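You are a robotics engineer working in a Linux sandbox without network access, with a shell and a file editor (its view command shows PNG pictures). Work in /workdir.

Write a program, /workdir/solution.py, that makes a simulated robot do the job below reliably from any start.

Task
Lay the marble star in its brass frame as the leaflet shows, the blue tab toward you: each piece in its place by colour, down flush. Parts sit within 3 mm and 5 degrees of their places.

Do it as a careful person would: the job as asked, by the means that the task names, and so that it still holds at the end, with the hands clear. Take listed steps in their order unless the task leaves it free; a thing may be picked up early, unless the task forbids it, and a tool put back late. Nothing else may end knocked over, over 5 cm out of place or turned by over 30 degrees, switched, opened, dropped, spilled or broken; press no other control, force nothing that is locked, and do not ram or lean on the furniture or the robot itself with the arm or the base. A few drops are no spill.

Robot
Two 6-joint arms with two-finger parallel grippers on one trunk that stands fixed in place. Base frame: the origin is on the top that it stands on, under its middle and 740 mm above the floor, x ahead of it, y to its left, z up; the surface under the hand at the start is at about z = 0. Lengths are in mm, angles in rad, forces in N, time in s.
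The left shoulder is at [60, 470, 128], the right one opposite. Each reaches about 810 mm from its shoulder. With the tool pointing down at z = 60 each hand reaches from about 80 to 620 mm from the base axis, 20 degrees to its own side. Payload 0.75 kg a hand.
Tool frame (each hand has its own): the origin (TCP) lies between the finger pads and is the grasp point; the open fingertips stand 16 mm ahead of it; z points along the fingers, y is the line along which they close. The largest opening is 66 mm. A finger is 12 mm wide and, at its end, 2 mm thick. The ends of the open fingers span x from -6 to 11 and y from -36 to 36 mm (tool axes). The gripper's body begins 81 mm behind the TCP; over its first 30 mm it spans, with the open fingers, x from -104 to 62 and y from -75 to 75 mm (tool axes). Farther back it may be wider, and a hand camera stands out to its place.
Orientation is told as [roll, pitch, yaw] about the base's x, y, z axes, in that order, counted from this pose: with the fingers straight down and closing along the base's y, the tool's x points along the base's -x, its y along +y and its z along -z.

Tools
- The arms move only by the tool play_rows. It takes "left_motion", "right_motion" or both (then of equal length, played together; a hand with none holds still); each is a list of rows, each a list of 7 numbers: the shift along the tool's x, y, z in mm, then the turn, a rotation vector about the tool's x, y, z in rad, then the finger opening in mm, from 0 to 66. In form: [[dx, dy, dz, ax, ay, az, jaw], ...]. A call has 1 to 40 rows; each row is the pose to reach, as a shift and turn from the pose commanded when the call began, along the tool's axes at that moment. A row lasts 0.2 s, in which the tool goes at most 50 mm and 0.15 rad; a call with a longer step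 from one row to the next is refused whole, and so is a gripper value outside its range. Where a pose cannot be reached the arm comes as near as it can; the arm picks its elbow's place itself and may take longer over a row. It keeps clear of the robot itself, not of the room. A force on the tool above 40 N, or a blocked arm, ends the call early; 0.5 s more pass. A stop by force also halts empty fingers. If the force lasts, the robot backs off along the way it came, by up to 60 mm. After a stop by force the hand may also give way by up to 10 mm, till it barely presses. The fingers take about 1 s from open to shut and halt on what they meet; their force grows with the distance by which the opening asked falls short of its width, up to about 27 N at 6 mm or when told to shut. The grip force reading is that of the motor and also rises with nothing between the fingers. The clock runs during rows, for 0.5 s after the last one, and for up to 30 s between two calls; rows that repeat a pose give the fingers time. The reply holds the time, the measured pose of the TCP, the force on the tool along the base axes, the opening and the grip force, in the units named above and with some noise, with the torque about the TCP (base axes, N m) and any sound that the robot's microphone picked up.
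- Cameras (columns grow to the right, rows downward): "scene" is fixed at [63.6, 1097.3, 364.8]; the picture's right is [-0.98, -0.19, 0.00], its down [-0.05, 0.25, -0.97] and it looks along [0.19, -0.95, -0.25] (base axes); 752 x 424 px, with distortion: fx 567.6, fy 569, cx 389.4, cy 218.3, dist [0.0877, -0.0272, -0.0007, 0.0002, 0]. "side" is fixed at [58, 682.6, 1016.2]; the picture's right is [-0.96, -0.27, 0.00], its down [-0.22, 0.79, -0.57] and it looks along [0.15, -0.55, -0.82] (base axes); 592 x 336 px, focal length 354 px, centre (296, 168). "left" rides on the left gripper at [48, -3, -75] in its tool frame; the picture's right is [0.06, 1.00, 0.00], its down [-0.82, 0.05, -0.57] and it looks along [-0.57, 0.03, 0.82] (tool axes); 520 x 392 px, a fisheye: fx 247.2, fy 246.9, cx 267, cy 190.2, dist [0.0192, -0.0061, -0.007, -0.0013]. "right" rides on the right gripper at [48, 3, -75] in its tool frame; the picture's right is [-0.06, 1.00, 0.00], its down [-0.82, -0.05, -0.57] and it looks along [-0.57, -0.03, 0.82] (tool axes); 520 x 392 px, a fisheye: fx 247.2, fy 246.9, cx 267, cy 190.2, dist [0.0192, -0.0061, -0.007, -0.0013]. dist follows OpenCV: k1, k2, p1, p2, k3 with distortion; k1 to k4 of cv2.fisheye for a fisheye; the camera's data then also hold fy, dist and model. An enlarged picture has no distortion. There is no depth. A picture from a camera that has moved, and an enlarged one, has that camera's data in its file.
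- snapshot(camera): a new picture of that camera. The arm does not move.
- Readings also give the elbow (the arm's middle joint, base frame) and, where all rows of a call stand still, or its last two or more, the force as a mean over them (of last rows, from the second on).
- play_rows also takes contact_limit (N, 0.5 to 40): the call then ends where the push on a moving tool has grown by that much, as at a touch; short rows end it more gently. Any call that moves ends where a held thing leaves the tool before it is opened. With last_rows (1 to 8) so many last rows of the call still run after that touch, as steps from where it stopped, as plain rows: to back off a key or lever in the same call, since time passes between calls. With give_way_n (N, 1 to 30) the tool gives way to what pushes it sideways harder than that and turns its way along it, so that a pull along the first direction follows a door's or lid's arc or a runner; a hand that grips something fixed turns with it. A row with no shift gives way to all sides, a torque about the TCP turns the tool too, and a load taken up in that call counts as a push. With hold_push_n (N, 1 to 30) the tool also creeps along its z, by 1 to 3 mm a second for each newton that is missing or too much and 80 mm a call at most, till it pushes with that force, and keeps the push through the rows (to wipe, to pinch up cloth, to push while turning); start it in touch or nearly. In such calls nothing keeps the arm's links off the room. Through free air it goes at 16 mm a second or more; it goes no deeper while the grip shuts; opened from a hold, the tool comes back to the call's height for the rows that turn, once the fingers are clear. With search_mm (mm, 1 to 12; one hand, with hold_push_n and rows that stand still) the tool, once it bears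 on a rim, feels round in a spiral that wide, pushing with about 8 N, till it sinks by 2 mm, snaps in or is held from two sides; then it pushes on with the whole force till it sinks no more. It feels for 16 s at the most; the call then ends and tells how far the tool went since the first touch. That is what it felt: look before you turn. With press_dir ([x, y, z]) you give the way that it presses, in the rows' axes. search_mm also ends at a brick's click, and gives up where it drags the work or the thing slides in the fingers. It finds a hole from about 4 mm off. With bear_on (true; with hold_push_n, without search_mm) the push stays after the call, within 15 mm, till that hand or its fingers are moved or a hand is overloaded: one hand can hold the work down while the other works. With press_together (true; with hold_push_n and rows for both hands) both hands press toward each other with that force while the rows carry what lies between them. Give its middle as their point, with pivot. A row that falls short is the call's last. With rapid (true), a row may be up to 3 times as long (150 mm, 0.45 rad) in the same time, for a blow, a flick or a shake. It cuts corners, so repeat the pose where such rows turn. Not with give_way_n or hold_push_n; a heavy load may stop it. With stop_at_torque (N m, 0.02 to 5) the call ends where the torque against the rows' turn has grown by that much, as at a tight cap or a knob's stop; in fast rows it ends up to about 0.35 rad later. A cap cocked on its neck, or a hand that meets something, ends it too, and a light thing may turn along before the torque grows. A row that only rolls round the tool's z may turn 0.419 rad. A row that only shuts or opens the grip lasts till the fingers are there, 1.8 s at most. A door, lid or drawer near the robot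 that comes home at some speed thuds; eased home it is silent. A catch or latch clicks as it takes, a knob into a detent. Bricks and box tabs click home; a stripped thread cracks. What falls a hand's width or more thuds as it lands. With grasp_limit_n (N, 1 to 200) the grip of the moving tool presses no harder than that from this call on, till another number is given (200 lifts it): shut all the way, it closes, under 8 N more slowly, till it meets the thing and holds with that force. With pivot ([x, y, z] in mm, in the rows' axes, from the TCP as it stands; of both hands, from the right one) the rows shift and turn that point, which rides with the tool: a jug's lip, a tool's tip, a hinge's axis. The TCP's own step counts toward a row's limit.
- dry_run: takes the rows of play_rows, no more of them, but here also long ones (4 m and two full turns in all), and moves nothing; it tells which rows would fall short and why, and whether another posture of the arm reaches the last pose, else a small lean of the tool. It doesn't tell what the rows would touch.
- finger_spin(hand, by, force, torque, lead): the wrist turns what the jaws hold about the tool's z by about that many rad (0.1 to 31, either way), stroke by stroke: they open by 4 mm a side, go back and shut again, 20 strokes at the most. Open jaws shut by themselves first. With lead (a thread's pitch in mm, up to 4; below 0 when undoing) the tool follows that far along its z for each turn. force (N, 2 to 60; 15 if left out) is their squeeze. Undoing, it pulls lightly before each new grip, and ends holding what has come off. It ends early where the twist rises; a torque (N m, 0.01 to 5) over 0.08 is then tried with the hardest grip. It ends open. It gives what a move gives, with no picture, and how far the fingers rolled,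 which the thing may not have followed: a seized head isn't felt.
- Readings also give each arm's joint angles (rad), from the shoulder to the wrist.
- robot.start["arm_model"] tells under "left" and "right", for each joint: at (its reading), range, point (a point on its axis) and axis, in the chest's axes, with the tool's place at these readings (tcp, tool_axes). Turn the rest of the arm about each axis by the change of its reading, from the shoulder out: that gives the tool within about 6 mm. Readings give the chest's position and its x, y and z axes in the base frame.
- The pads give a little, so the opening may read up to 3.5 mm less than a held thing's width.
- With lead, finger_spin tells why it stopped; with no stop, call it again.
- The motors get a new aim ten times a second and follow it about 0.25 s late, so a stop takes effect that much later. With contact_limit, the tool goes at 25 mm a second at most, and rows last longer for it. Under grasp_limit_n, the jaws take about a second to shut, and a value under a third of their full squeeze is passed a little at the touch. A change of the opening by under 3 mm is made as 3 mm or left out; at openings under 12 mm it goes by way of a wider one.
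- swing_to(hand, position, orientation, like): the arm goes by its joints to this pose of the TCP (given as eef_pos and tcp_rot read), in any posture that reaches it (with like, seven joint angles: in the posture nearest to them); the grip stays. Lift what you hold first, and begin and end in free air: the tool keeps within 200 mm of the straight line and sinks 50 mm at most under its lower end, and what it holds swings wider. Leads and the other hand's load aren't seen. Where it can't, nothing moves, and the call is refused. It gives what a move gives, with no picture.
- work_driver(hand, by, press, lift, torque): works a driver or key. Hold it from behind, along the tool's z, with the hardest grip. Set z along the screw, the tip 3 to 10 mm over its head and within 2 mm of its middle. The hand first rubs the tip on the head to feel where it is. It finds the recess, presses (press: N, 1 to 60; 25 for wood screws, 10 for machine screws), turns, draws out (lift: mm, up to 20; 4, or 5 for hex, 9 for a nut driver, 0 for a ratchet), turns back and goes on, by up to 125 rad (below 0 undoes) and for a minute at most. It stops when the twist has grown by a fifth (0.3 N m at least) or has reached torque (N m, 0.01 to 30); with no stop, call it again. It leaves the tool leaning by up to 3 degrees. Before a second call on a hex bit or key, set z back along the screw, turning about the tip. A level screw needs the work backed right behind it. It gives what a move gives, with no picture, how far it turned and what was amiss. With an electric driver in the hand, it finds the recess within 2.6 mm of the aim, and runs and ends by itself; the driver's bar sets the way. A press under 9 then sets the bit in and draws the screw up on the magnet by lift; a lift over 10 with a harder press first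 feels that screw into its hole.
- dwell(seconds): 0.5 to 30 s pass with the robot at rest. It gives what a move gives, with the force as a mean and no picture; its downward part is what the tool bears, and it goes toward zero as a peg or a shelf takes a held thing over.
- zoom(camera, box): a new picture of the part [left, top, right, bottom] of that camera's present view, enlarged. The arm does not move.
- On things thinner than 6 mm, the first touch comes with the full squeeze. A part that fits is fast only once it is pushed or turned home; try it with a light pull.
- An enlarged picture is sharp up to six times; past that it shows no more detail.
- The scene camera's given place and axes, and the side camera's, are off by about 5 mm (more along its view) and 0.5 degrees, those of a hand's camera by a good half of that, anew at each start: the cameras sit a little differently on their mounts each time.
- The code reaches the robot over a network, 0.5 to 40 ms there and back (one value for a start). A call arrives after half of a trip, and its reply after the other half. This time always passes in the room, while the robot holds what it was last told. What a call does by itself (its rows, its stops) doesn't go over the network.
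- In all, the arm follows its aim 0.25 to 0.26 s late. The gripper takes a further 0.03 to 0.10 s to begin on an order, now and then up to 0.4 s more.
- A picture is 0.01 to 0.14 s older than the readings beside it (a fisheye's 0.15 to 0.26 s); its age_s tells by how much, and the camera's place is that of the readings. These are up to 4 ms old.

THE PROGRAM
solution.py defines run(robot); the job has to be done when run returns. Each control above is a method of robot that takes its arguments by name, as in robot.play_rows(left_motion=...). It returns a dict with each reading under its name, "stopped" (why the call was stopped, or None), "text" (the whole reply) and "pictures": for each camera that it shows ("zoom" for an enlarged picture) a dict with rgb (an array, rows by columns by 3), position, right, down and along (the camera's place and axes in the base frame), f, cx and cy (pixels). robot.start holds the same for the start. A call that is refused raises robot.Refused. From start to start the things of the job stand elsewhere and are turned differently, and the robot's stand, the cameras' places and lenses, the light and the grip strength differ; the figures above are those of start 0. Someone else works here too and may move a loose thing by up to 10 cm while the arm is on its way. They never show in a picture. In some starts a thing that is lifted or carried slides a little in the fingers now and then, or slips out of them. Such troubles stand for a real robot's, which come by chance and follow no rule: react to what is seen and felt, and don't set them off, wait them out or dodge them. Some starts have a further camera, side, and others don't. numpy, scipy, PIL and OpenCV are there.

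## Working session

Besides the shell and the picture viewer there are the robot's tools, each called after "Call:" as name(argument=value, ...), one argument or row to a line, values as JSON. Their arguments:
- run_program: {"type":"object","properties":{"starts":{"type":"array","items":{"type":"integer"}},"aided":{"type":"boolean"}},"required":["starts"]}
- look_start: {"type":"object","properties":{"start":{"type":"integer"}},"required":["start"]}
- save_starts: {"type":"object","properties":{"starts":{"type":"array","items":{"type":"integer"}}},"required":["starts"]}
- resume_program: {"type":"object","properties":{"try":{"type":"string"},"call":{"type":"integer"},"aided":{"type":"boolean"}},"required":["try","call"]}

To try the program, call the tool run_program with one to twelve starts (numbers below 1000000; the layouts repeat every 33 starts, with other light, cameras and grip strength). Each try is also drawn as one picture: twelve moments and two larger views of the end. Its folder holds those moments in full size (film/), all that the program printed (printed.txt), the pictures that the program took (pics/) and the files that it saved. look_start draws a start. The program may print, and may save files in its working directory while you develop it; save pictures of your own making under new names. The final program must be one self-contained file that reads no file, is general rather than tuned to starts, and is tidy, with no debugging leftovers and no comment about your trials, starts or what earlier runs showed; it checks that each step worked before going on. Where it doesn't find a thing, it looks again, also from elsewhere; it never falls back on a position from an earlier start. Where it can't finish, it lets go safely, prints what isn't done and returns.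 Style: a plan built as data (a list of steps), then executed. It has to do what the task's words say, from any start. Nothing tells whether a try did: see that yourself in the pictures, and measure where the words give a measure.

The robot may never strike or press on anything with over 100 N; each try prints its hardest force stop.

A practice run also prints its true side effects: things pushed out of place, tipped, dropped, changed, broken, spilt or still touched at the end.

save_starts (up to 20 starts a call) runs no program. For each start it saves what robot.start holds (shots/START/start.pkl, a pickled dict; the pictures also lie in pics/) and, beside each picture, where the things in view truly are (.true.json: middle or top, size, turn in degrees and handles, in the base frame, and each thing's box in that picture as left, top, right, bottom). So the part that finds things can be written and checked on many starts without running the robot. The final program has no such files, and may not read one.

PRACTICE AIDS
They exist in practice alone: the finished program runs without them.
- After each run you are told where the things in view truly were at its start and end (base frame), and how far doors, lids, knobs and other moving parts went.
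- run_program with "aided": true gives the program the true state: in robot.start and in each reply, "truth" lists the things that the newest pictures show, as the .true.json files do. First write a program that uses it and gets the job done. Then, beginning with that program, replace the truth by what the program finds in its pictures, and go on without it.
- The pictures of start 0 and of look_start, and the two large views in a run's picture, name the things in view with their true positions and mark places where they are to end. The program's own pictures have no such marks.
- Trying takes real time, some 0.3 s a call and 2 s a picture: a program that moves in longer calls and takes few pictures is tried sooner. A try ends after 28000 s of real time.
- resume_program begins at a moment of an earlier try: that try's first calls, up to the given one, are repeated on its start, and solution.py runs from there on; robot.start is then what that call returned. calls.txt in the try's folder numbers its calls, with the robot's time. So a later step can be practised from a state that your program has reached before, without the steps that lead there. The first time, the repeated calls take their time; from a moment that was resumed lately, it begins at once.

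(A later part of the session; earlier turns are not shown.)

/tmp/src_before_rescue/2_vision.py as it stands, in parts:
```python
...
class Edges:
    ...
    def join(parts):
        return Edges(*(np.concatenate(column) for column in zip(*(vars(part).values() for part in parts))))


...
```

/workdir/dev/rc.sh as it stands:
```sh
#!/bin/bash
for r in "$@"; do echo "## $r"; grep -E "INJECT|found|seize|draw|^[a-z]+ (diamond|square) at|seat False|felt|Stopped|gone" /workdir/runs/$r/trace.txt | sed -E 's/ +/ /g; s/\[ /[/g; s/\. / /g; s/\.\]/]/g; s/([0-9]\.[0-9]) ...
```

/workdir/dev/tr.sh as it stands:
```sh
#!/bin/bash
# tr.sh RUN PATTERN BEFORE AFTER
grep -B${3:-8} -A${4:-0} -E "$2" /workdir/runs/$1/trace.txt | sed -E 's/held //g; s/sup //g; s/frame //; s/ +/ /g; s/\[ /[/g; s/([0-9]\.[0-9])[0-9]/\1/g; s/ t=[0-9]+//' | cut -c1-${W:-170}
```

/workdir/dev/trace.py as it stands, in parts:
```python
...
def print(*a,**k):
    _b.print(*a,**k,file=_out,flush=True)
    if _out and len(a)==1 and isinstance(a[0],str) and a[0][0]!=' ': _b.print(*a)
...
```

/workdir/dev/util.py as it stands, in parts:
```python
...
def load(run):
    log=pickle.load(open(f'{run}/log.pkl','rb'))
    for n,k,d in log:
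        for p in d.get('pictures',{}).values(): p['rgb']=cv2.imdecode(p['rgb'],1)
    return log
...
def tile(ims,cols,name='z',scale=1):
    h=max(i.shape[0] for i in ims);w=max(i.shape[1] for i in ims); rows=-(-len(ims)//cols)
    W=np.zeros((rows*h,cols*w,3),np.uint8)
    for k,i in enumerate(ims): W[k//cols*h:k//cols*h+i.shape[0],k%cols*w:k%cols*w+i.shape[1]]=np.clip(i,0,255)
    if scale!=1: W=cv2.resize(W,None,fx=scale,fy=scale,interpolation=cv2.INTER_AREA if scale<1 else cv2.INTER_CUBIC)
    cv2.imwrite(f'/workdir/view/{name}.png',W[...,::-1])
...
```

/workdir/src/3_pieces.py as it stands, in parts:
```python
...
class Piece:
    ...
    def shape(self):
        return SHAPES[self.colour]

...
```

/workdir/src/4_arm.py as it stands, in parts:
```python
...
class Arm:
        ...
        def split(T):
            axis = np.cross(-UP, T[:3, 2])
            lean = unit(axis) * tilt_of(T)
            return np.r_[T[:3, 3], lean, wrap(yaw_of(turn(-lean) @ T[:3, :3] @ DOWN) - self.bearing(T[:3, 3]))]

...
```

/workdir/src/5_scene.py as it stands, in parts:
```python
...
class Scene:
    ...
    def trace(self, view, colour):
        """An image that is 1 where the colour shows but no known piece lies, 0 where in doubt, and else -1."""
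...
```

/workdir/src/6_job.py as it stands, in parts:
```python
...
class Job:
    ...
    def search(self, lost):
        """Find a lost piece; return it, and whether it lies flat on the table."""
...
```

Call:
run_program(
  starts=[9,12,17,0,1,6],
)

```text
start 9: the program ran to its end; ended at 1335 s after 633 calls; force stops 0; side effects: none; picture: runs/019_start9/film.png
truly, at the start (base frame, mm): green marble diamond middle [212.0, 275.0, 9.0], turned 147.0 degrees; black marble diamond middle [193.0, -269.0, 9.0], turned -83.0 degrees; green marble diamond middle [524.0, 445.0, 9.0], turned -77.0 degrees; black marble diamond middle [211.0, -360.0, 9.0], turned 162.0 degrees; green marble diamond middle [199.0, 470.0, 9.0], turned 149.0 degrees; black marble diamond middle [477.0, -281.0, 9.0], turned -152.0 degrees; green marble diamond middle [391.0, -143.0, 9.0], turned 34.0 degrees; black marble diamond middle [316.0, 436.0, 9.0], turned -86.0 degrees; yellow marble square middle [416.0, 287.0, 9.0], turned -90.0 degrees; red marble square middle [257.0, -161.0, 9.0], turned -56.0 degrees; yellow marble square middle [600.0, -225.0, 9.0], turned 161.0 degrees; red marble square middle [576.0, 337.0, 9.0], turned 23.0 degrees; yellow marble square middle [136.0, -95.0, 9.0], turned -115.0 degrees; red marble square middle [443.0, 361.0, 9.0], turned -71.0 degrees; yellow marble square middle [94.0, 171.0, 9.0], turned 148.0 degrees; red marble square middle [295.0, -248.0, 9.0], turned -79.0 degrees
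truly, at the end (base frame, mm): green marble diamond middle [390.0, 88.0, 21.0], turned -157.0 degrees; black marble diamond middle [327.0, 26.0, 21.0], turned -112.0 degrees; green marble diamond middle [327.0, 115.0, 21.0], turned 112.0 degrees; black marble diamond middle [301.0, 89.0, 21.0], turned 158.0 degrees; green marble diamond middle [301.0, 52.0, 21.0], turned -157.0 degrees; black marble diamond middle [390.0, 51.0, 21.0], turned 157.0 degrees; green marble diamond middle [363.0, 25.0, 21.0], turned 112.0 degrees; black marble diamond middle [363.0, 114.0, 21.0], turned -113.0 degrees; yellow marble square middle [433.0, 70.0, 21.0], turned -45.0 degrees; red marble square middle [408.0, 8.0, 21.0], turned 0.0 degrees; yellow marble square middle [345.0, -18.0, 21.0], turned 45.0 degrees; red marble square middle [283.0, 133.0, 21.0], turned -180.0 degrees; yellow marble square middle [256.0, 70.0, 21.0], turned -135.0 degrees; red marble square middle [408.0, 132.0, 21.0], turned -90.0 degrees; yellow marble square middle [345.0, 158.0, 21.0], turned -135.0 degrees; red marble square middle [282.0, 7.0, 21.0], turned 0.0 degrees
green diamond at 202 degrees: the piece does not sit well in the fingers
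black diamond at 158 degrees: the piece does not show between the fingers
red square at 135 degrees: stopped in row 3 (left hand): the held thing left the tool; the commanded pose is now the measured one
red square at 315 degrees: stopped in row 8 (right hand): the held thing left the tool; the commanded pose is now the measured one
The star is laid.
wall 922 s

start 12: the program ran to its end; ended at 905 s after 430 calls; force stops 0; side effects: none; picture: runs/019_start12/film.png
truly, at the start (base frame, mm): green marble diamond middle [46.0, 159.0, 9.0], turned -25.0 degrees; black marble diamond middle [286.0, -172.0, 9.0], turned -69.0 degrees; green marble diamond middle [366.0, 377.0, 9.0], turned -92.0 degrees; black marble diamond middle [81.0, -180.0, 9.0], turned 49.0 degrees; green marble diamond middle [424.0, 271.0, 9.0], turned -83.0 degrees; black marble diamond middle [190.0, -265.0, 9.0], turned -146.0 degrees; green marble diamond middle [390.0, -125.0, 9.0], turned -77.0 degrees; black marble diamond middle [265.0, 517.0, 9.0], turned 137.0 degrees; yellow marble square middle [547.0, 324.0, 9.0], turned -110.0 degrees; red marble square middle [465.0, -114.0, 9.0], turned 103.0 degrees; yellow marble square middle [466.0, -324.0, 9.0], turned 21.0 degrees; red marble square middle [524.0, 454.0, 9.0], turned -19.0 degrees; yellow marble square middle [470.0, -234.0, 9.0], turned 35.0 degrees; red marble square middle [315.0, 252.0, 9.0], turned 15.0 degrees; yellow marble square middle [240.0, 383.0, 9.0], turned -45.0 degrees; red marble square middle [382.0, -351.0, 9.0], turned 147.0 degrees
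truly, at the end (base frame, mm): green marble diamond middle [390.0, 88.0, 21.0], turned 23.0 degrees; black marble diamond middle [326.0, 25.0, 21.0], turned -113.0 degrees; green marble diamond middle [363.0, 26.0, 21.0], turned -68.0 degrees; black marble diamond middle [300.0, 89.0, 21.0], turned -23.0 degrees; green marble diamond middle [326.0, 114.0, 21.0], turned -68.0 degrees; black marble diamond middle [390.0, 51.0, 21.0], turned 157.0 degrees; green marble diamond middle [300.0, 51.0, 21.0], turned -158.0 degrees; black marble diamond middle [364.0, 114.0, 21.0], turned 67.0 degrees; yellow marble square middle [434.0, 70.0, 21.0], turned 45.0 degrees; red marble square middle [407.0, 7.0, 21.0], turned 180.0 degrees; yellow marble square middle [256.0, 70.0, 21.0], turned 45.0 degrees; red marble square middle [408.0, 133.0, 21.0], turned 0.0 degrees; yellow marble square middle [345.0, -19.0, 21.0], turned 135.0 degrees; red marble square middle [282.0, 133.0, 21.0], turned 0.0 degrees; yellow marble square middle [345.0, 159.0, 21.0], turned -45.0 degrees; red marble square middle [282.0, 7.0, 21.0], turned -180.0 degrees
The star is laid.
wall 656 s

start 17: the program ran to its end; ended at 947 s after 455 calls; force stops 0; side effects: none; picture: runs/019_start17/film.png
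truly, at the start (base frame, mm): green marble diamond middle [157.0, 166.0, 9.0], turned -83.0 degrees; black marble diamond middle [87.0, -111.0, 9.0], turned 71.0 degrees; green marble diamond middle [507.0, 410.0, 9.0], turned -177.0 degrees; black marble diamond middle [199.0, -314.0, 9.0], turned 98.0 degrees; green marble diamond middle [548.0, 233.0, 9.0], turned 45.0 degrees; black marble diamond middle [349.0, -390.0, 9.0], turned 176.0 degrees; green marble diamond middle [486.0, -364.0, 9.0], turned -159.0 degrees; black marble diamond middle [375.0, 400.0, 9.0], turned -122.0 degrees; yellow marble square middle [425.0, 143.0, 9.0], turned -1.0 degrees; red marble square middle [241.0, -222.0, 9.0], turned 164.0 degrees; yellow marble square middle [387.0, -498.0, 9.0], turned -9.0 degrees; red marble square middle [291.0, 163.0, 9.0], turned 74.0 degrees; yellow marble square middle [632.0, -416.0, 9.0], turned 158.0 degrees; red marble square middle [187.0, 395.0, 9.0], turned -61.0 degrees; yellow marble square middle [165.0, 276.0, 9.0], turned 115.0 degrees; red marble square middle [462.0, -285.0, 9.0], turned -87.0 degrees
truly, at the end (base frame, mm): green marble diamond middle [301.0, -49.0, 21.0], turned -157.0 degrees; black marble diamond middle [301.0, -11.0, 21.0], turned 158.0 degrees; green marble diamond middle [389.0, -12.0, 21.0], turned -157.0 degrees; black marble diamond middle [327.0, -75.0, 21.0], turned 68.0 degrees; green marble diamond middle [327.0, 14.0, 21.0], turned 112.0 degrees; black marble diamond middle [390.0, -49.0, 21.0], turned 158.0 degrees; green marble diamond middle [364.0, -75.0, 21.0], turned -68.0 degrees; black marble diamond middle [363.0, 15.0, 21.0], turned 68.0 degrees; yellow marble square middle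 [256.0, -30.0, 21.0], turned 45.0 degrees; red marble square middle [408.0, -92.0, 21.0], turned -180.0 degrees; yellow marble square middle [345.0, -119.0, 21.0], turned 45.0 degrees; red marble square middle [408.0, 33.0, 21.0], turned 0.0 degrees; yellow marble square middle [434.0, -30.0, 21.0], turned -135.0 degrees; red marble square middle [282.0, 33.0, 21.0], turned 0.0 degrees; yellow marble square middle [345.0, 59.0, 21.0], turned 135.0 degrees; red marble square middle [283.0, -92.0, 21.0], turned -90.0 degrees
The star is laid.
wall 707 s

start 0: the program ran to its end; ended at 989 s after 481 calls; force stops 0; side effects: none; picture: runs/019_start0/film.png
truly, at the start (base frame, mm): green marble diamond middle [110.0, 164.0, 9.0], turned 148.0 degrees; black marble diamond middle [566.0, -311.0, 9.0], turned -105.0 degrees; green marble diamond middle [424.0, 390.0, 9.0], turned -76.0 degrees; black marble diamond middle [347.0, -294.0, 9.0], turned -107.0 degrees; green marble diamond middle [418.0, 263.0, 9.0], turned -41.0 degrees; black marble diamond middle [443.0, -258.0, 9.0], turned 114.0 degrees; green marble diamond middle [209.0, -137.0, 9.0], turned -176.0 degrees; black marble diamond middle [268.0, 414.0, 9.0], turned 52.0 degrees; yellow marble square middle [301.0, 269.0, 9.0], turned -160.0 degrees; red marble square middle [137.0, -240.0, 9.0], turned 21.0 degrees; yellow marble square middle [366.0, -125.0, 9.0], turned -58.0 degrees; red marble square middle [498.0, 405.0, 9.0], turned -85.0 degrees; yellow marble square middle [470.0, -141.0, 9.0], turned -98.0 degrees; red marble square middle [615.0, 330.0, 9.0], turned 94.0 degrees; yellow marble square middle [493.0, 510.0, 9.0], turned 62.0 degrees; red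 marble square middle [219.0, -269.0, 9.0], turned -97.0 degrees
truly, at the end (base frame, mm): green marble diamond middle [390.0, 88.0, 21.0], turned -157.0 degrees; black marble diamond middle [326.0, 25.0, 21.0], turned -112.0 degrees; green marble diamond middle [363.0, 27.0, 21.0], turned -68.0 degrees; black marble diamond middle [389.0, 51.0, 21.0], turned 157.0 degrees; green marble diamond middle [327.0, 114.0, 21.0], turned -68.0 degrees; black marble diamond middle [300.0, 89.0, 21.0], turned 158.0 degrees; green marble diamond middle [300.0, 51.0, 21.0], turned -158.0 degrees; black marble diamond middle [363.0, 114.0, 21.0], turned -113.0 degrees; yellow marble square middle [345.0, 158.0, 21.0], turned -135.0 degrees; red marble square middle [282.0, 7.0, 21.0], turned 0.0 degrees; yellow marble square middle [257.0, 70.0, 21.0], turned -45.0 degrees; red marble square middle [408.0, 133.0, 21.0], turned -90.0 degrees; yellow marble square middle [345.0, -19.0, 21.0], turned 135.0 degrees; red marble square middle [282.0, 133.0, 21.0], turned -90.0 degrees; yellow marble square middle [434.0, 70.0, 21.0], turned 45.0 degrees; red marble square middle [407.0, 7.0, 21.0], turned -90.0 degrees
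red square at 135 degrees: the piece has shifted too far in the fingers
The star is laid.
wall 759 s

start 1: the program ran to its end; ended at 887 s after 421 calls; force stops 0; side effects: none; picture: runs/019_start1/film.png
truly, at the start (base frame, mm): green marble diamond middle [194.0, 191.0, 9.0], turned 173.0 degrees; black marble diamond middle [330.0, -188.0, 9.0], turned -64.0 degrees; green marble diamond middle [479.0, 361.0, 9.0], turned -90.0 degrees; black marble diamond middle [155.0, -323.0, 9.0], turned -84.0 degrees; green marble diamond middle [567.0, 348.0, 9.0], turned 52.0 degrees; black marble diamond middle [405.0, -327.0, 9.0], turned 143.0 degrees; green marble diamond middle [251.0, -374.0, 9.0], turned -120.0 degrees; black marble diamond middle [295.0, 462.0, 9.0], turned 159.0 degrees; yellow marble square middle [396.0, 316.0, 9.0], turned 151.0 degrees; red marble square middle [189.0, -216.0, 9.0], turned -139.0 degrees; yellow marble square middle [537.0, -427.0, 9.0], turned -50.0 degrees; red marble square middle [387.0, 224.0, 9.0], turned -25.0 degrees; yellow marble square middle [554.0, -240.0, 9.0], turned 169.0 degrees; red marble square middle [67.0, 310.0, 9.0], turned 115.0 degrees; yellow marble square middle [193.0, 346.0, 9.0], turned -92.0 degrees; red marble square middle [594.0, -320.0, 9.0], turned -176.0 degrees
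truly, at the end (base frame, mm): green marble diamond middle [389.0, 39.0, 21.0], turned -157.0 degrees; black marble diamond middle [326.0, -25.0, 21.0], turned -113.0 degrees; green marble diamond middle [301.0, 1.0, 21.0], turned -158.0 degrees; black marble diamond middle [301.0, 38.0, 21.0], turned -22.0 degrees; green marble diamond middle [326.0, 65.0, 21.0], turned -68.0 degrees; black marble diamond middle [390.0, 2.0, 21.0], turned 158.0 degrees; green marble diamond middle [364.0, -25.0, 21.0], turned -68.0 degrees; black marble diamond middle [364.0, 65.0, 21.0], turned 68.0 degrees; yellow marble square middle [345.0, 108.0, 21.0], turned 135.0 degrees; red marble square middle [407.0, -43.0, 21.0], turned -90.0 degrees; yellow marble square middle [434.0, 20.0, 21.0], turned -45.0 degrees; red marble square middle [407.0, 83.0, 21.0], turned -90.0 degrees; yellow marble square middle [345.0, -69.0, 21.0], turned 45.0 degrees; red marble square middle [283.0, 82.0, 21.0], turned 90.0 degrees; yellow marble square middle [256.0, 20.0, 21.0], turned -135.0 degrees; red marble square middle [282.0, -43.0, 21.0], turned -90.0 degrees
yellow square at 0 degrees: the piece does not show between the fingers
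yellow square at 0 degrees: the piece is no longer where it was
The star is laid.
wall 670 s

start 6: the program ran to its end; ended at 991 s after 462 calls; force stops 0; side effects: none; picture: runs/019_start6/film.png
truly, at the start (base frame, mm): green marble diamond middle [320.0, 456.0, 9.0], turned -158.0 degrees; black marble diamond middle [215.0, -150.0, 9.0], turned -134.0 degrees; green marble diamond middle [438.0, 482.0, 9.0], turned 111.0 degrees; black marble diamond middle [284.0, -365.0, 9.0], turned -125.0 degrees; green marble diamond middle [423.0, 351.0, 9.0], turned -100.0 degrees; black marble diamond middle [534.0, -244.0, 9.0], turned 49.0 degrees; green marble diamond middle [360.0, -129.0, 9.0], turned -127.0 degrees; black marble diamond middle [517.0, 466.0, 9.0], turned 95.0 degrees; yellow marble square middle [235.0, 268.0, 9.0], turned 4.0 degrees; red marble square middle [469.0, -142.0, 9.0], turned -6.0 degrees; yellow marble square middle [430.0, -249.0, 9.0], turned 167.0 degrees; red marble square middle [577.0, 365.0, 9.0], turned -21.0 degrees; yellow marble square middle [34.0, -98.0, 9.0], turned -23.0 degrees; red marble square middle [331.0, 349.0, 9.0], turned 70.0 degrees; yellow marble square middle [133.0, 286.0, 9.0], turned 9.0 degrees; red marble square middle [386.0, -355.0, 9.0], turned -65.0 degrees
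truly, at the end (base frame, mm): green marble diamond middle [388.0, 85.0, 21.0], turned -159.0 degrees; black marble diamond middle [387.0, 49.0, 21.0], turned 157.0 degrees; green marble diamond middle [361.0, 24.0, 21.0], turned 111.0 degrees; black marble diamond middle [300.0, 87.0, 21.0], turned 157.0 degrees; green marble diamond middle [326.0, 112.0, 21.0], turned -68.0 degrees; black marble diamond middle [324.0, 23.0, 21.0], turned 67.0 degrees; green marble diamond middle [299.0, 50.0, 21.0], turned -158.0 degrees; black marble diamond middle [363.0, 112.0, 21.0], turned 67.0 degrees; yellow marble square middle [432.0, 67.0, 21.0], turned 44.0 degrees; red marble square middle [279.0, 6.0, 21.0], turned -91.0 degrees; yellow marble square middle [255.0, 69.0, 21.0], turned -136.0 degrees; red marble square middle [282.0, 131.0, 21.0], turned 179.0 degrees; yellow marble square middle [342.0, -21.0, 21.0], turned -46.0 degrees; red marble square middle [407.0, 129.0, 21.0], turned 89.0 degrees; yellow marble square middle [345.0, 157.0, 21.0], turned 44.0 degrees; red marble square middle [405.0, 4.0, 21.0], turned -1.0 degrees
green diamond at 202 degrees: the piece does not show between the fingers
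green diamond at 202 degrees: the piece is no longer where it was
The star is laid.
wall 727 s
```

```bash
cd /workdir && bash dev/rc.sh 019_start9 019_start0 019_start1 019_start6 | cut -c1-1300; grep -hE "visit|inspect" runs/019_*/trace.txt | tr '\n' ';'; echo; head -n 3 runs/019_start6/trace.txt | cut -c1-300; awk '/frame 0|frame 1/ && /F \[/' runs/019_start6/trace.txt | sed -E 's/.*miss/miss/' | awk '{print}' | sed -E 's/ +/ /g' | awk -F'F \\[' '{split($2,a," "); gsub(/\]/,"",a[3]); if (sqrt(a[1]*a[1]+a[2]*a[2])>8 || a[3]>12) print}' | cut -c1-140
```

```text
## 019_start9
 felt 0.1 0.9/112;: the piece does not show between the fingers; review: gone [('black', ([194., -266., 9]))] new []; found black [142 -219 8] level r 354 #293; felt -0.2 0.9/93; felt -0.0 0.8/95;: stopped in row 3 (left hand): the held thing left the tool; the commanded pose is now the measured one; found red [571 337 8] level r 349 #450; found red [293 -111 8] level r 189 #501; felt -5.7 0.8/64; seat False [1.4 0.7 2.1 -1.3 0.8 0.2] 0.9/93 frame 0.8 #561; felt -0.0 0.7/56; felt -0.0 0.8/96; found green [270 92 38] tilt 0 share 0.7 r 79 #594; seize left cost -4.0 tip [269.5 91.8 38.1 ] cant 0.0 tilt 0.0 side #594; seized gap 32.9;
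## 019_start0
 felt -0.1 0.9/146; felt -0.1 0.9/141; felt -0.2 0.8/138; felt -0.3 0.9/118;: the piece has shifted too far in the fingers; felt -0.5 0.9/96; felt 0.3 0.8/47; felt 0.0 0.8/66;
## 019_start1
 felt -0.2 0.9/116; felt -0.5 0.8/99;: the piece does not show between the fingers; review: gone [('yellow', ([539., -428., 10]))] new [];: the piece is no longer where it was; found yellow [510 -366 9] level r 420 #264; felt -0.9 0.9/48;
## 019_start6
 felt -0.4 1.0/133;: the piece does not show between the fingers; review: gone [('green', ([361., -125., 9]))] new [];: the piece is no longer where it was; found green [287 -110 9] level r 192 #139; felt -0.1 0.9/107;
 inspect t=948 #463; visit black 7 t=972 #472; inspect t=840 #400; visit yellow 8 t=864 #409; visit red 11 t=871 #412; inspect t=873 #419; inspect t=908 #438; visit yellow 8 t=933 #448; visit red 13 t=938 #451; inspect t=959 #451; inspect t=1177 #545; visit green 2 t=1201 #554; visit black 7 t=1213 #561; visit black 3 t=1222 #569; visit yellow 12 t=1232 #577; visit red 11 t=1235 #581; inspect t=1311 #623;
frame [344.16  73.25  30.     0.     0.     0.43] sheet [523.09  93.46   7.14] t=89 #61
loose 16 b(285,-364) b(515,473) b(542,-240) b(214,-149) g(432,489) g(421,357) g(364,-125) g(313,463) r(389,-352) r(575,372) r(470,-137) r(329,354) y(33,-96) y(432,-245) y(232,272) y(131,289)
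== green diamond at 22 degrees 0 t=89 #61
miss 1.95 level 7.7 [-0.06 0.14 0.06] F [ 7.9 -9.8 0.5] t=140 #73
miss 0.75 level -3.1 [ 0.08 -0.23 0.02] F [ 6.9 -8.1 -1.5] t=146 #75
miss 0.43 level 4.2 [ 0.2 -0.44 0.1 ] F [ 10.3 -16.5 -0.6] t=218 #114
miss 1.38 level -2.1 [-0.32 0.05 -0.55] F [ 6.5 13.7 0.1] t=298 #152
miss 1.26 level -1.6 [0. 0.07 0.22] F [ 6.1 14.7 -0.9] t=304 #154
miss 1.72 level 8.5 [ 0.23 -0.09 0.16] F [-5.7 6.1 -4.7] t=352 #175
miss 3.53 level -3.7 [-0.48 -0.05 -0.26] F [ 3.2 -0.9 4.4] t=364 #179
miss 1.31 level -1.4 [-0.06 -0.27 0.17] F [ 5.9 -6.6 0.5] t=379 #183
miss 1.49 level 10.8 [-0.25 -0.43 -0.27] F [ 6.4 -8.4 0.8] t=454 #220
miss 1.15 level -0.7 [ 0.06 -0.03 0.11] F [ 8.3 -11.1 1.1] t=459 #222
miss 0.46 level -3.1 [ 0.32 0.3 -0.03] F [ 10. -13.1 0.4] t=471 #226
miss 0.61 level 5.6 [ 0.39 0.33 -0.17] F [ 6.1 11.4 1.3] t=573 #276
miss 0.57 level -4.9 [0.03 0.5 0.18] F [10.1 20. 0.6] t=578 #278
miss 1.56 level -5.2 [ 0.02 -0.34 0.1 ] F [ 5.5 10.7 2. ] t=584 #280
miss 0.65 level -8.0 [-0.65 0.61 -0.06] F [ 6.8 -7.3 0.7] t=670 #321
miss 0.69 level -9.8 [0.04 0.04 0.05] F [ 5.5 7.9 -1. ] t=750 #360
miss 1.36 level 9.5 [ 0.19 -0.77 0.02] F [ 5.6 -6.3 -0.9] t=775 #375
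miss 0.37 level -5.7 [-0.19 0.08 -0.32] F [-7.2 7.5 -3.5] t=793 #381
miss 0.41 level -4.8 [-0.47 -0.04 -0.06] F [ -8.4 -11.4 -1.9] t=894 #423
miss 0.80 level -3.2 [-0.18 -0.03 -0.03] F [ 5.6 11.5 -1. ] t=950 #446
```

View /workdir/runs/019_start6/film.png

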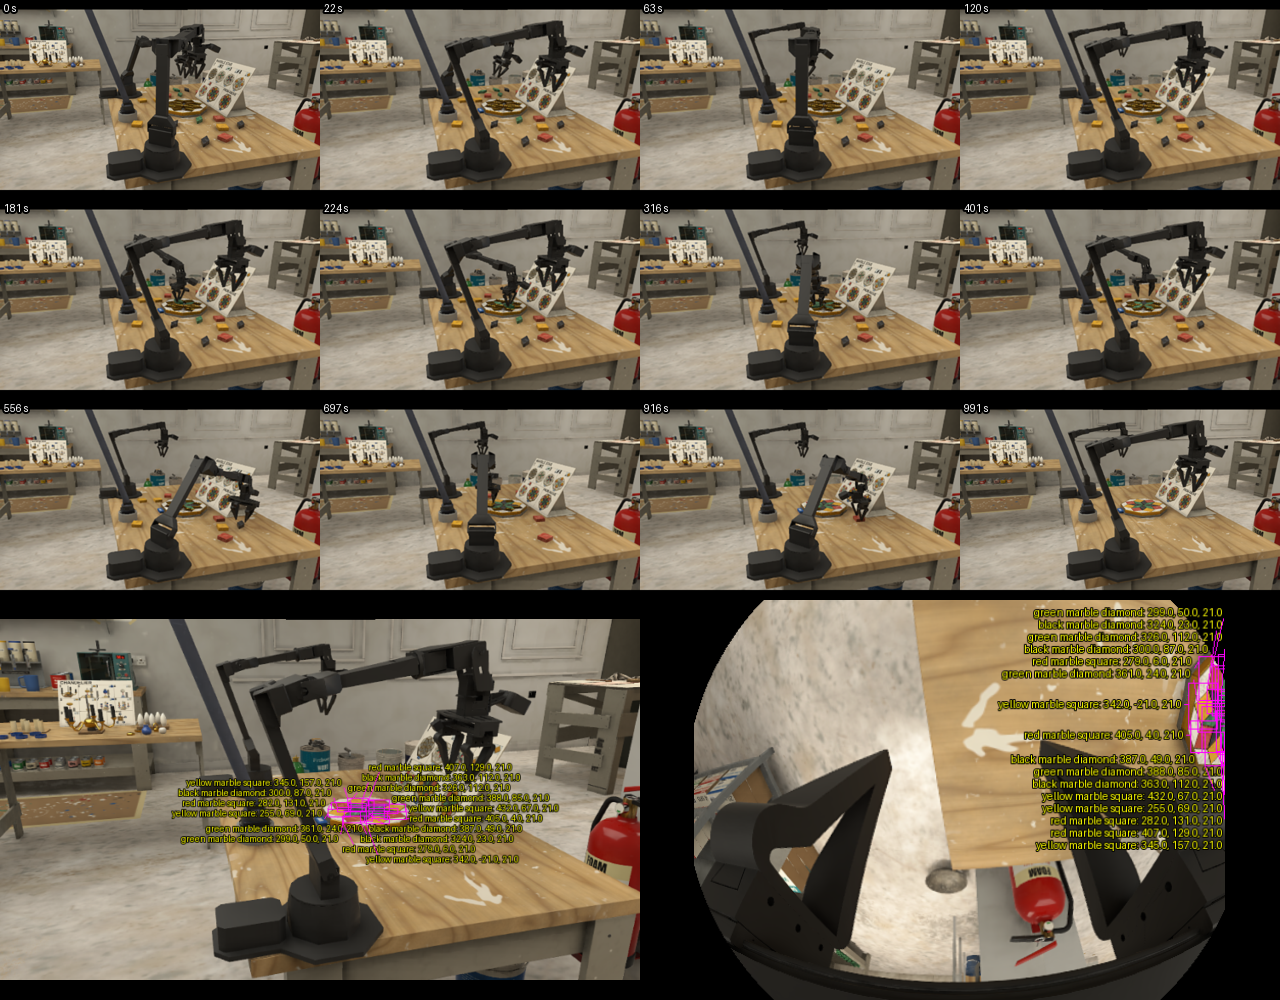

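```bash
cd /workdir && ls runs/019_start9 && W=150 bash dev/tr.sh 019_start9 "== green diamond at 112" 0 12 | head -n 16; echo ...; W=150 bash dev/tr.sh 019_start9 "inspect t=1177" 14 24
```

```text
calls.txt
film
film.png
finds.pkl
log.pkl
pics
printed.txt
solution.py
trace.txt
== green diamond at 112 degrees 2 #84
 pick left green [522.6 445.5 8.4 ] lean 0.0 cost 0.1 to [327.7 114.7 30. ] #84
 took: moved [-1.0 -1.8 -1.2 0.2 ] gap 32.9
 [0.5 0.3 0.5 0.2 0.1 0.1 ] 0.9/58 n1 [1.0 0.2 -0.1 -0.1 0.1 -0.3] 0.8/51 n1 | 0.9/221 miss 1.0 level 8.9 [-0.3 -0.1 0.4] F [5.5 -6.2 -0.6] #96
 [0.3 0.2 0.2 0.1 0.2 -0.0] 0.8/52 n1 | 1.0/221 miss 0.5 level 0.6 [0.2 0.0 -0.2] F [2.7 -3.7 0.6] #98
 [0.9 0.2 -0.1 -0.0 0.1 -0.2] 0.9/60 n1 | 1.0/205 miss 0.4 level -7.8 [-0.3 0.3 0.0] F [1.4 -0.4 0. ] #100
 seat True [-0.6 0.0 -0.0 -2.4 2.2 0.2] 1.0/100 0.9 #103
== green diamond at 292 degrees 6 #103
 pick right green [387.7 -144.6 8.2] lean 0.3 cost 1.4 to [364.4 25.9 30. ] #103
 took: moved [6.1 -0.2 -1.1 0.7] gap 32.9
 [0.8 -0.1 -1.3 -0. 0.3 -0.0] 0.8/51 n1 [0.9 -0.0 -1.6 0.1 0.3 -0.1] 0.9/55 n1 | 0.9/211 miss 1.7 level 5.2 [0.0 0.2 -0.0] F [-1. -2. -4.4] #116
 [0.9 -0.0 -1.7 0.0 0.3 -0.1] 0.9/52 n1 | 0.9/201 miss 0.4 level 2.2 [-0.0 -0.0 0.0] F [2.5 3.1 -0.8] #118
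 [-0.0 -0. -1.2 -0.3 0.9 -0.0] 0.9/56 n1 | 0.9/163 miss 0.6 level -6.3 [0.4 0.3 0.0] F [4.3 6. -0.2] #120
--
== green diamond at 112 degrees 2 #605
 pick left green [165. 170. 9.] lean 0.0 cost 0.0 to [327.7 114.7 30. ] #605
...
 [0.7 0.0 -0.5 -0.3 -1.1 0.0] 0.8/50 n1 | 0.8/115 miss 0.9 level -0.1 [0.0 0.0 -0.1] F [-10.9 -14.1 -4.2] #514
 [0.7 0.0 -0.5 -0.3 -1.1 -0.0] 0.8/49 n1 | 0.8/115 miss 0.2 level -0.6 [-0.0 0.1 0.1 ] F [-5.2 -5.6 -4.1] #516
 [0.9 0.1 -0.9 -0.1 -0.9 -0.1] 0.9/53 n1 | 0.8/100 miss 0.8 level -10.0 [-0.4 -0.2 0.0] F [3.9 5.4 -2.1] #518
 seat True [-0.2 1. -1.4 1.2 1.0 -0.1] 0.8/84 0.8 #521
== red square at 225 degrees 13 #521
 pick right red [298.1 -244.8 7.6] lean 0.0 cost 0.1 to [283.2 7.6 30. ] #521
 took: moved [-1.8 0.5 0.4 -0.1] gap 48.3
 [0.4 -0. 0.6 0.0 0.7 -0.0] 0.9/55 n1 [0.5 -0.1 0.2 -0.1 0.6 -0.1 ] 0.9/56 n1 | 0.8/148 miss 1.4 level 7.7 [-0.1 -0.3 -0.1] F [-0.7 -3. -4.3] #532
 [0.5 -0.1 0.2 -0.0 0.6 -0.0] 1.0/58 n1 | 0.8/118 miss 1.3 level -3.0 [0.0 0.0 -0.0] F [-3. -6.5 -5. ] #534
 [0.6 -0.0 0.1 -0.1 0.4 -0.1] 0.9/55 n1 | 0.8/141 miss 1.8 level 1.8 [-0.2 -0.1 0. ] F [-2. -2.5 -2.1] #536
 [0.7 -0.0 0.1 -0.1 0.3 -0.2] 0.9/57 n1 | 0.8/135 miss 1.5 level -1.3 [-0.3 -0.0 -0.0] F [0.6 0.6 -1.7] #538
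 [0.6 -0.0 0.1 -0.0 0.4 -0.1] 1.0/58 n1 | 0.8/127 miss 0.5 level -3.4 [-0.0 0.1 -0.1 ] F [7. 16.1 -0.1] #540
 [1.1 0.3 -0.5 -0.0 0.9 -0.1] 0.9/54 n1 | 0.8/105 miss 0.8 level -9.4 [0.3 0.3 -0.1] F [6.3 12.3 -2.3] #542
 seat True [0.5 0.0 0.7 -2.5 0.2 0.2 ] 0.9/91 0.8 #545
 inspect #545
 visit green 2 #554
 pressed [0.6 1.3 3.5 -0.1 0.3 0.1] dz -3.6 [1. -2. 4.1]
 felt -5.7 0.8/64
 seat False [1.4 0.7 2.1 -1.3 0.8 0.2] 0.9/93 0.8 #561
 visit black 7 #561
 pressed [1.0 -0.2 -2.3 -0.1 -0.1 0.3] dz 2.4 [-3.5 2.5 11.4]
 felt -0.0 0.7/56
 seat True [-0.2 0.3 1.6 -1.0 -0.5 0.1] 0.7/73 0.7 #569
 visit black 3 #569
 pressed [1.5 -0.2 -2.1 -0.0 0.1 0.3] dz 2.2 [2.2 -3.8 14.9]
 felt -0.0 0.8/96
 seat True [0.0 -1.2 -0.1 1.3 -0.6 0.0] 0.5/58 0.8 #577
 visit yellow 12 #577
 seat True [0.0 0.3 -0.2 0.9 0.7 0.0] 0.8/85 0.8 #581
 visit red 11 #581
 seat True [-0.3 -0.1 -0.9 0.6 2.3 0.2] 0.8/80 0.9 #584
== green diamond at 22 degrees 0 #584
 search green [328. 115. 21.] #584
 found green [270. 92. 38.] tilt 0 share 0.7 r 79 #594
 seize left cost -4.0 tip [269.5 91.8 38.1 ] cant 0.0 tilt 0.0 side #594
 seized gap 32.9
 put down [165. 170. 18.] tilt 0 #601
== green diamond at 112 degrees 2 #605
 pick left green [165. 170. 9.] lean 0.0 cost 0.0 to [327.7 114.7 30. ] #605
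```

```bash
cd /workdir && cat > dev/g7.py <<'EOF'
from util import *
log=load('../runs/019_start9')
idx=[i for i,(n,k,d) in enumerate(log) if n=='snapshot']
print(idx)
EOF
cd dev && python g7.py; grep -E "^==" ../runs/019_start9/trace.txt | sed -E 's/== //; s/ degrees//' | tr '\n' ';'
```

```text
[8, 10, 12, 14, 16, 18, 20, 22, 24, 26, 28, 30, 32, 34, 36, 39, 41, 43, 45, 47, 49, 51, 53, 55, 57, 59, 61, 63, 66, 68, 72, 75, 77, 79, 81, 84, 86, 88, 93, 96, 98, 100, 103, 106, 108, 113, 116, 118, 120, 122, 125, 128, 130, 134, 141, 143, 147, 150, 152, 154, 156, 158, 161, 163, 165, 169, 172, 174, 176, 179, 182, 187, 189, 200, 202, 207, 210, 212, 214, 217, 220, 222, 225, 227, 237, 239, 243, 246, 248, 250, 252, 254, 257, 260, 262, 265, 267, 269, 272, 275, 277, 279, 281, 283, 285, 288, 290, 293, 295, 297, 301, 304, 306, 308, 310, 313, 316, 321, 323, 327, 330, 332, 334, 337, 339, 341, 345, 348, 350, 352, 354, 356, 359, 362, 364, 368, 371, 373, 375, 378, 381, 383, 387, 391, 393, 395, 397, 399, 402, 405, 410, 412, 416, 419, 421, 423, 425, 428, 430, 432, 443, 445, 447, 450, 453, 455, 460, 464, 466, 468, 470, 472, 475, 478, 480, 486, 494, 496, 498, 501, 503, 505, 509, 512, 514, 516, 518, 521, 523, 525, 529, 532, 534, 536, 538, 540, 542, 545, 549, 551, 554, 557, 560, 565, 568, 573, 576, 581, 584, 587, 589, 591, 594, 607, 609, 613, 616, 618, 620, 623, 626, 628, 631]
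green diamond at 22 0 t=90 #63;green diamond at 112 2 t=163 #84;green diamond at 292 6 t=203 #103;green diamond at 202 4 t=253 #125;black diamond at 68 1 t=325 #161;black diamond at 338 7 t=367 #183;black diamond at 158 3 t=442 #217;black diamond at 247 5 t=528 #257;yellow square at 90 10 t=656 #317;yellow square at 0 8 t=700 #337;yellow square at 180 12 t=745 #359;yellow square at 270 14 t=785 #378;red square at 45 9 t=858 #406;red square at 135 11 t=907 #428;red square at 315 15 t=1025 #475;red square at 225 13 t=1122 #521;green diamond at 22 0 t=1239 #584;green diamond at 112 2 t=1279 #605;green diamond at 292 6 t=1311 #623;green diamond at 202 4 t=1311 #623;black diamond at 68 1 t=1311 #623;black diamond at 338 7 t=1311 #623;black diamond at 158 3 t=1311 #623;black diamond at 247 5 t=1311 #623;yellow square at 90 10 t=1311 #623;yellow square at 0 8 t=1311 #623;yellow square at 180 12 t=1311 #623;yellow square at 270 14 t=1311 #623;red square at 45 9 t=1311 #623;red square at 135 11 t=1311 #623;red square at 315 15 t=1311 #623;red square at 225 13 t=1311 #623;
```

```bash
cd /workdir/dev && cat > g7.py <<'EOF'
from util import *
log=load('../runs/019_start9')
ims=[]
for i in [103,428,445,472,475,496,521,545,549]:
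    p=list(log[i][2]['pictures'].values())[0]; im=p['rgb'].copy(); cv2.putText(im,str(i),(5,25),0,.8,(255,255,0),2); ims.append(im[:330,30:490])
tile(ims,3)
EOF
python g7.py; W=150 bash tr.sh 019_start9 "== red square at 135" 0 26
```

```text
== red square at 135 degrees 11 #428
 pick left red [575.9 336.3 6.9] lean 0.3 cost 2.0 to [283.3 133.1 30. ] #428
red square at 135 degrees: stopped in row 3 (left hand): the thing left the tool; the commanded pose is now the measured one
 search red [571. 337. 70.] #439
 found red [571. 337. 8.] level r 349 #450
 pick left red [570.8 337.1 7.6] lean 0.3 cost 1.8 to [283.3 133.1 30. ] #450
 took: moved [-0.8 -0.2 -0.5 -0.2] gap 48.3
 [1.2 0.2 -1.4 0.0 0.4 -0.0] 1.0/55 n1 [1.1 0.2 -1.5 -0.2 0.1 -0.0] 0.9/54 n1 | 0.9/120 miss 1.4 level 7.0 [0.1 -0.1 0.0] F [-0.5 0.4 -3.3] #464
 [1.3 0.3 -1.7 -0.0 -0.1 -0.1 ] 0.8/47 n1 | 0.9/121 miss 0.8 level -1.1 [0.1 -0.3 0.1] F [3.1 -7.3 -0.5] #466
 [1.5 0.2 -1.8 -0.0 -0.6 0.0] 0.8/46 n1 | 0.9/120 miss 0.5 level -1.0 [0.5 -0.5 0.0] F [-3. 4.7 -2.2] #468
 [1.8 0.0 -2.3 0.1 -0.2 0.1] 0.9/52 n1 | 0.9/106 miss 0.3 level -6.3 [-0.4 0.1 -0.1] F [-3.9 6.7 -2.7] #470
 [1.5 -0.0 -2.2 -0.0 1.0 0.0] 0.9/52 n1 | 0.9/92 miss 0.7 level -9.8 [-0.9 0.9 0.1] F [-0.8 0.6 -3.9] #472
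 seat True [-0.2 0.2 -0.9 -0.7 2.2 -0.0] 0.8/68 0.8 #475
== red square at 315 degrees 15 #475
 pick right red [259.3 -157.0 9.0] lean 0.3 cost 1.4 to [408.7 7.4 30. ] #475
 took: moved [-0.9 0.4 -0.9 -0.3] gap 48.3
 [-4.5 0.0 -1.1 -0.2 0.4 0.0] 0.9/54 n1 red square at 315 degrees: stopped in row 8 (right hand): the thing left the tool; the commanded pose is now t
 search red [349. -58. 65.] #490
 found red [293. -111. 8.] level r 189 #501
 pick right red [293.0 -111.1 8.2] lean 0.3 cost 1.4 to [408.7 7.4 30. ] #501
 took: moved [1.2 1.3 0.4 0.0] gap 48.3
 [0.9 -0. -0.7 -0.2 -0.7 0.0] 0.7/46 n31 [0.7 0.0 -0.4 -0.4 -1.0 -0.1] 0.8/51 n1 | 0.8/119 miss 1.1 level 4.7 [0.1 0.1 0.1] F [1.5 2.5 -3.2] #512
 [0.7 0.0 -0.5 -0.3 -1.1 0.0] 0.8/50 n1 | 0.8/115 miss 0.9 level -0.1 [0.0 0.0 -0.1] F [-10.9 -14.1 -4.2] #514
 [0.7 0.0 -0.5 -0.3 -1.1 -0.0] 0.8/49 n1 | 0.8/115 miss 0.2 level -0.6 [-0.0 0.1 0.1 ] F [-5.2 -5.6 -4.1] #516
 [0.9 0.1 -0.9 -0.1 -0.9 -0.1] 0.9/53 n1 | 0.8/100 miss 0.8 level -10.0 [-0.4 -0.2 0.0] F [3.9 5.4 -2.1] #518
 seat True [-0.2 1. -1.4 1.2 1.0 -0.1] 0.8/84 0.8 #521
== red square at 225 degrees 13 #521
--
== red square at 135 degrees 11 #623
== red square at 315 degrees 15 #623
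== red square at 225 degrees 13 #623
 inspect #623
The star is laid.
wall 922 s
```

View /workdir/view/z.png

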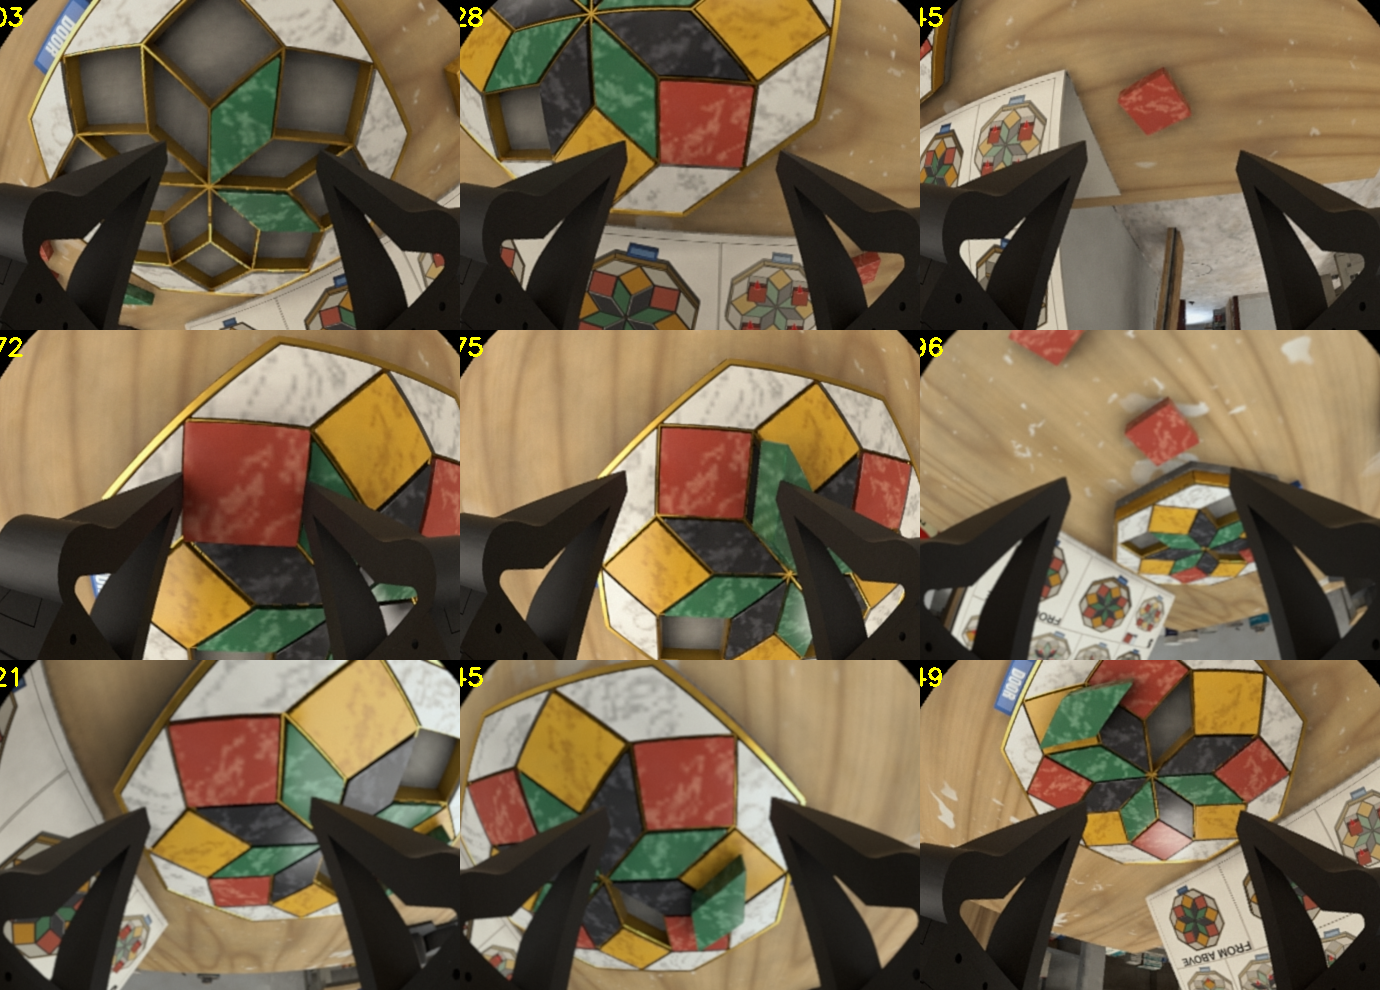

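```bash
cd /workdir/dev && cat > g8.py <<'EOF'
import re,glob,sys,numpy as np
num=lambda s:[float(x) for x in re.findall(r'-?\d+\.?\d*',s)]
A=[]
for f in sorted(glob.glob('../runs/%s/trace.txt'%sys.argv[1])):
    last=None; out=[]; n=0
    for l in open(f):
        if l.startswith(' pick'): lean=float(re.search(r'lean (\S+)',l).group(1)); n=0
        if ' miss ' in l:
            h=num(re.findall(r'held \[(.*?)\]',l)[-1]); level=float(re.search(r'level (\S+)',l).group(1)); n+=1
            tilt=num(re.search(r'level \S+ \[(.*?)\]',l).group(1))
            bite=7-h[2]+(.4 if lean else 0); last=(level+18-bite,level,bite,n,int(l.split('#')[1]))
        if l.startswith('  seat') and last: A.append(last); out.append(last); last=None
    print(f[8:-10],' '.join('%.1f(%.0f,b%.0f)#%d'%(x[0],x[1],x[2],x[4]) for x in out if x[0]<0.8))
A=np.array(A); q=[0,2,10,50,90,98,100]
print(len(A),'tip',np.percentile(A[:,0],q).round(1),'level',np.percentile(A[:,1],q).round(1),'bite',np.percentile(A[:,2],q).round(1),'looks',np.percentile(A[:,3],q))
EOF
python g8.py '01[3-9]*'
```

```text
013_start11 -1.4(-11,b8)#138 -2.2(-12,b8)#217 -1.6(-13,b7)#388 -0.3(-12,b6)#411
013_start19 0.7(-8,b9)#289 0.8(-9,b8)#368 -1.1(-11,b8)#394
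013_start3 -0.4(-11,b7)#160 -1.5(-10,b9)#283 -2.1(-12,b8)#368 -0.4(-11,b8)#389
013_start4 -1.6(-12,b7)#142 -2.0(-12,b8)#165 -0.2(-12,b6)#270 -0.9(-13,b6)#316 -0.9(-14,b4)#419
013_start5 -0.7(-12,b7)#79 0.3(-10,b8)#99 -1.2(-14,b5)#226 -0.3(-10,b9)#265 0.0(-11,b7)#310 0.6(-10,b8)#348 -2.3(-11,b9)#371
013_start7 -1.3(-11,b8)#193 -0.2(-10,b8)#215 0.2(-12,b5)#344 0.2(-9,b9)#363 -3.5(-17,b4)#408 -2.7(-16,b5)#480
013_start8 0.5(-11,b7)#77 0.5(-10,b7)#162 0.6(-9,b8)#185 -2.4(-13,b8)#243 -1.0(-13,b6)#346 -2.0(-15,b5)#389 0.1(-10,b8)#414
013_start9 
014_start9 
015_start12 0.2(-12,b6)#308 -0.2(-11,b7)#327
015_start13 -0.6(-10,b9)#144
015_start15 -1.0(-11,b8)#136 0.0(-8,b10)#271 0.8(-8,b9)#330 -1.0(-11,b8)#399
015_start16 0.1(-10,b8)#136 -2.7(-12,b8)#299 -2.6(-13,b7)#368 0.4(-9,b9)#388 -0.0(-9,b9)#466
015_start17 -2.5(-12,b9)#220 -1.5(-10,b9)#268 -2.2(-12,b8)#354
015_start9 0.6(-10,b8)#79 -0.6(-12,b7)#180 -1.0(-12,b7)#277 -0.6(-10,b8)#409 -1.6(-9,b10)#451
016_start22 0.8(-8,b9)#167 0.2(-10,b8)#234 -0.4(-10,b8)#253 -2.7(-13,b8)#276
016_start23 
016_start24 0.3(-10,b7)#235
016_start26 
017_start25 0.4(-10,b7)#200 -1.6(-12,b7)#698 0.6(-9,b8)#791 -3.4(-14,b7)#819
017_start27 0.2(-11,b7)#259 -0.1(-8,b10)#644 0.7(-8,b9)#744 0.7(-9,b8)#835
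018_start28 0.1(-9,b9)#131 -1.4(-14,b5)#227 -2.7(-15,b6)#781 -2.3(-12,b9)#837 0.2(-10,b8)#878
018_start29 0.2(-11,b6)#305 -0.1(-11,b7)#636 0.2(-10,b8)#848 0.4(-8,b9)#890 -0.6(-10,b8)#922 -1.6(-10,b10)#990
018_start30 0.5(-11,b6)#103 -1.9(-14,b6)#397 -2.9(-13,b8)#525 0.5(-8,b10)#548 0.3(-10,b8)#679
018_start32 -0.1(-10,b8)#111
019_start0 -0.3(-9,b10)#100 -0.2(-10,b8)#168 0.8(-9,b9)#291 0.0(-9,b9)#410
019_start1 0.7(-9,b9)#78 0.7(-8,b9)#181 -0.1(-10,b8)#281
019_start12 -0.2(-10,b9)#271
019_start17 -1.5(-12,b8)#127 -0.5(-11,b7)#178 -1.5(-12,b8)#223 0.3(-10,b8)#359 0.6(-8,b9)#431
019_start6 -1.5(-11,b8)#228 0.8(-9,b8)#303 -1.4(-10,b9)#383 -3.1(-12,b9)#425
019_start9 -2.5(-12,b8)#122 0.8(-9,b8)#356 -2.7(-12,b8)#399 -1.5(-10,b10)#472 -0.4(-10,b8)#518 0.5(-11,b7)#620
389 tip [-3.5 -2.7 -1.   1.9  4.1  6.   7.9] level [-17.1 -14.1 -11.7  -8.8  -7.3  -6.9  -6.8] bite [ 0.2  2.4  5.2  7.4  8.8  9.6 10.5] looks [3.   3.   3.   4.   5.   6.24 9.  ]
```

```bash
cd /workdir/runs/019_start6 && ls film && python - <<'EOF'
import cv2,glob,numpy as np
fs=sorted(glob.glob('film/*'))
ims=[cv2.imread(f) for f in fs]; print(ims[0].shape)
h,w=ims[0].shape[:2]; k=w/320
x0,x1,y0,y1=[int(v*k) for v in(158,215,88,116)]
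T=[cv2.resize(i[y0:y1,x0:x1],(456,224),interpolation=cv2.INTER_CUBIC) for i in ims[:12]]
cv2.imwrite('/workdir/view/z.png',np.vstack([np.hstack(T[r*3:r*3+3]) for r in range(4)]))
EOF
grep -E "^==|pressed|felt" trace.txt | sed -E 's/== //; s/ degrees//; s/ +/ /g' | tr '\n' ';'
```

```text
00_0s.png
01_22s.png
02_63s.png
03_120s.png
04_181s.png
05_224s.png
06_316s.png
07_401s.png
08_556s.png
09_697s.png
10_916s.png
11_991s.png
(400, 640, 3)
green diamond at 22 0 t=89 #61;green diamond at 112 2 t=154 #80; pressed [ 1.42 -0.34 -1.29 0. 0.26 0.06] dz 1.3 [-5.1 6.4 13.8]; felt -0.4 1.00/133;green diamond at 292 6 t=195 #102;green diamond at 202 4 t=233 #121;black diamond at 68 1 t=318 #161; pressed [ 0.74 -1.33 -1.36 0.17 0.31 -0.14] dz 1.3 [ 3.4 -3.3 13. ]; felt -0.1 0.93/107;black diamond at 338 7 t=399 #194;black diamond at 158 3 t=480 #231;black diamond at 247 5 t=548 #264;yellow square at 90 10 t=593 #285;yellow square at 0 8 t=639 #306;yellow square at 180 12 t=673 #324;yellow square at 270 14 t=711 #343;red square at 45 9 t=752 #363;red square at 135 11 t=806 #386;red square at 315 15 t=852 #406;red square at 225 13 t=907 #428;
```

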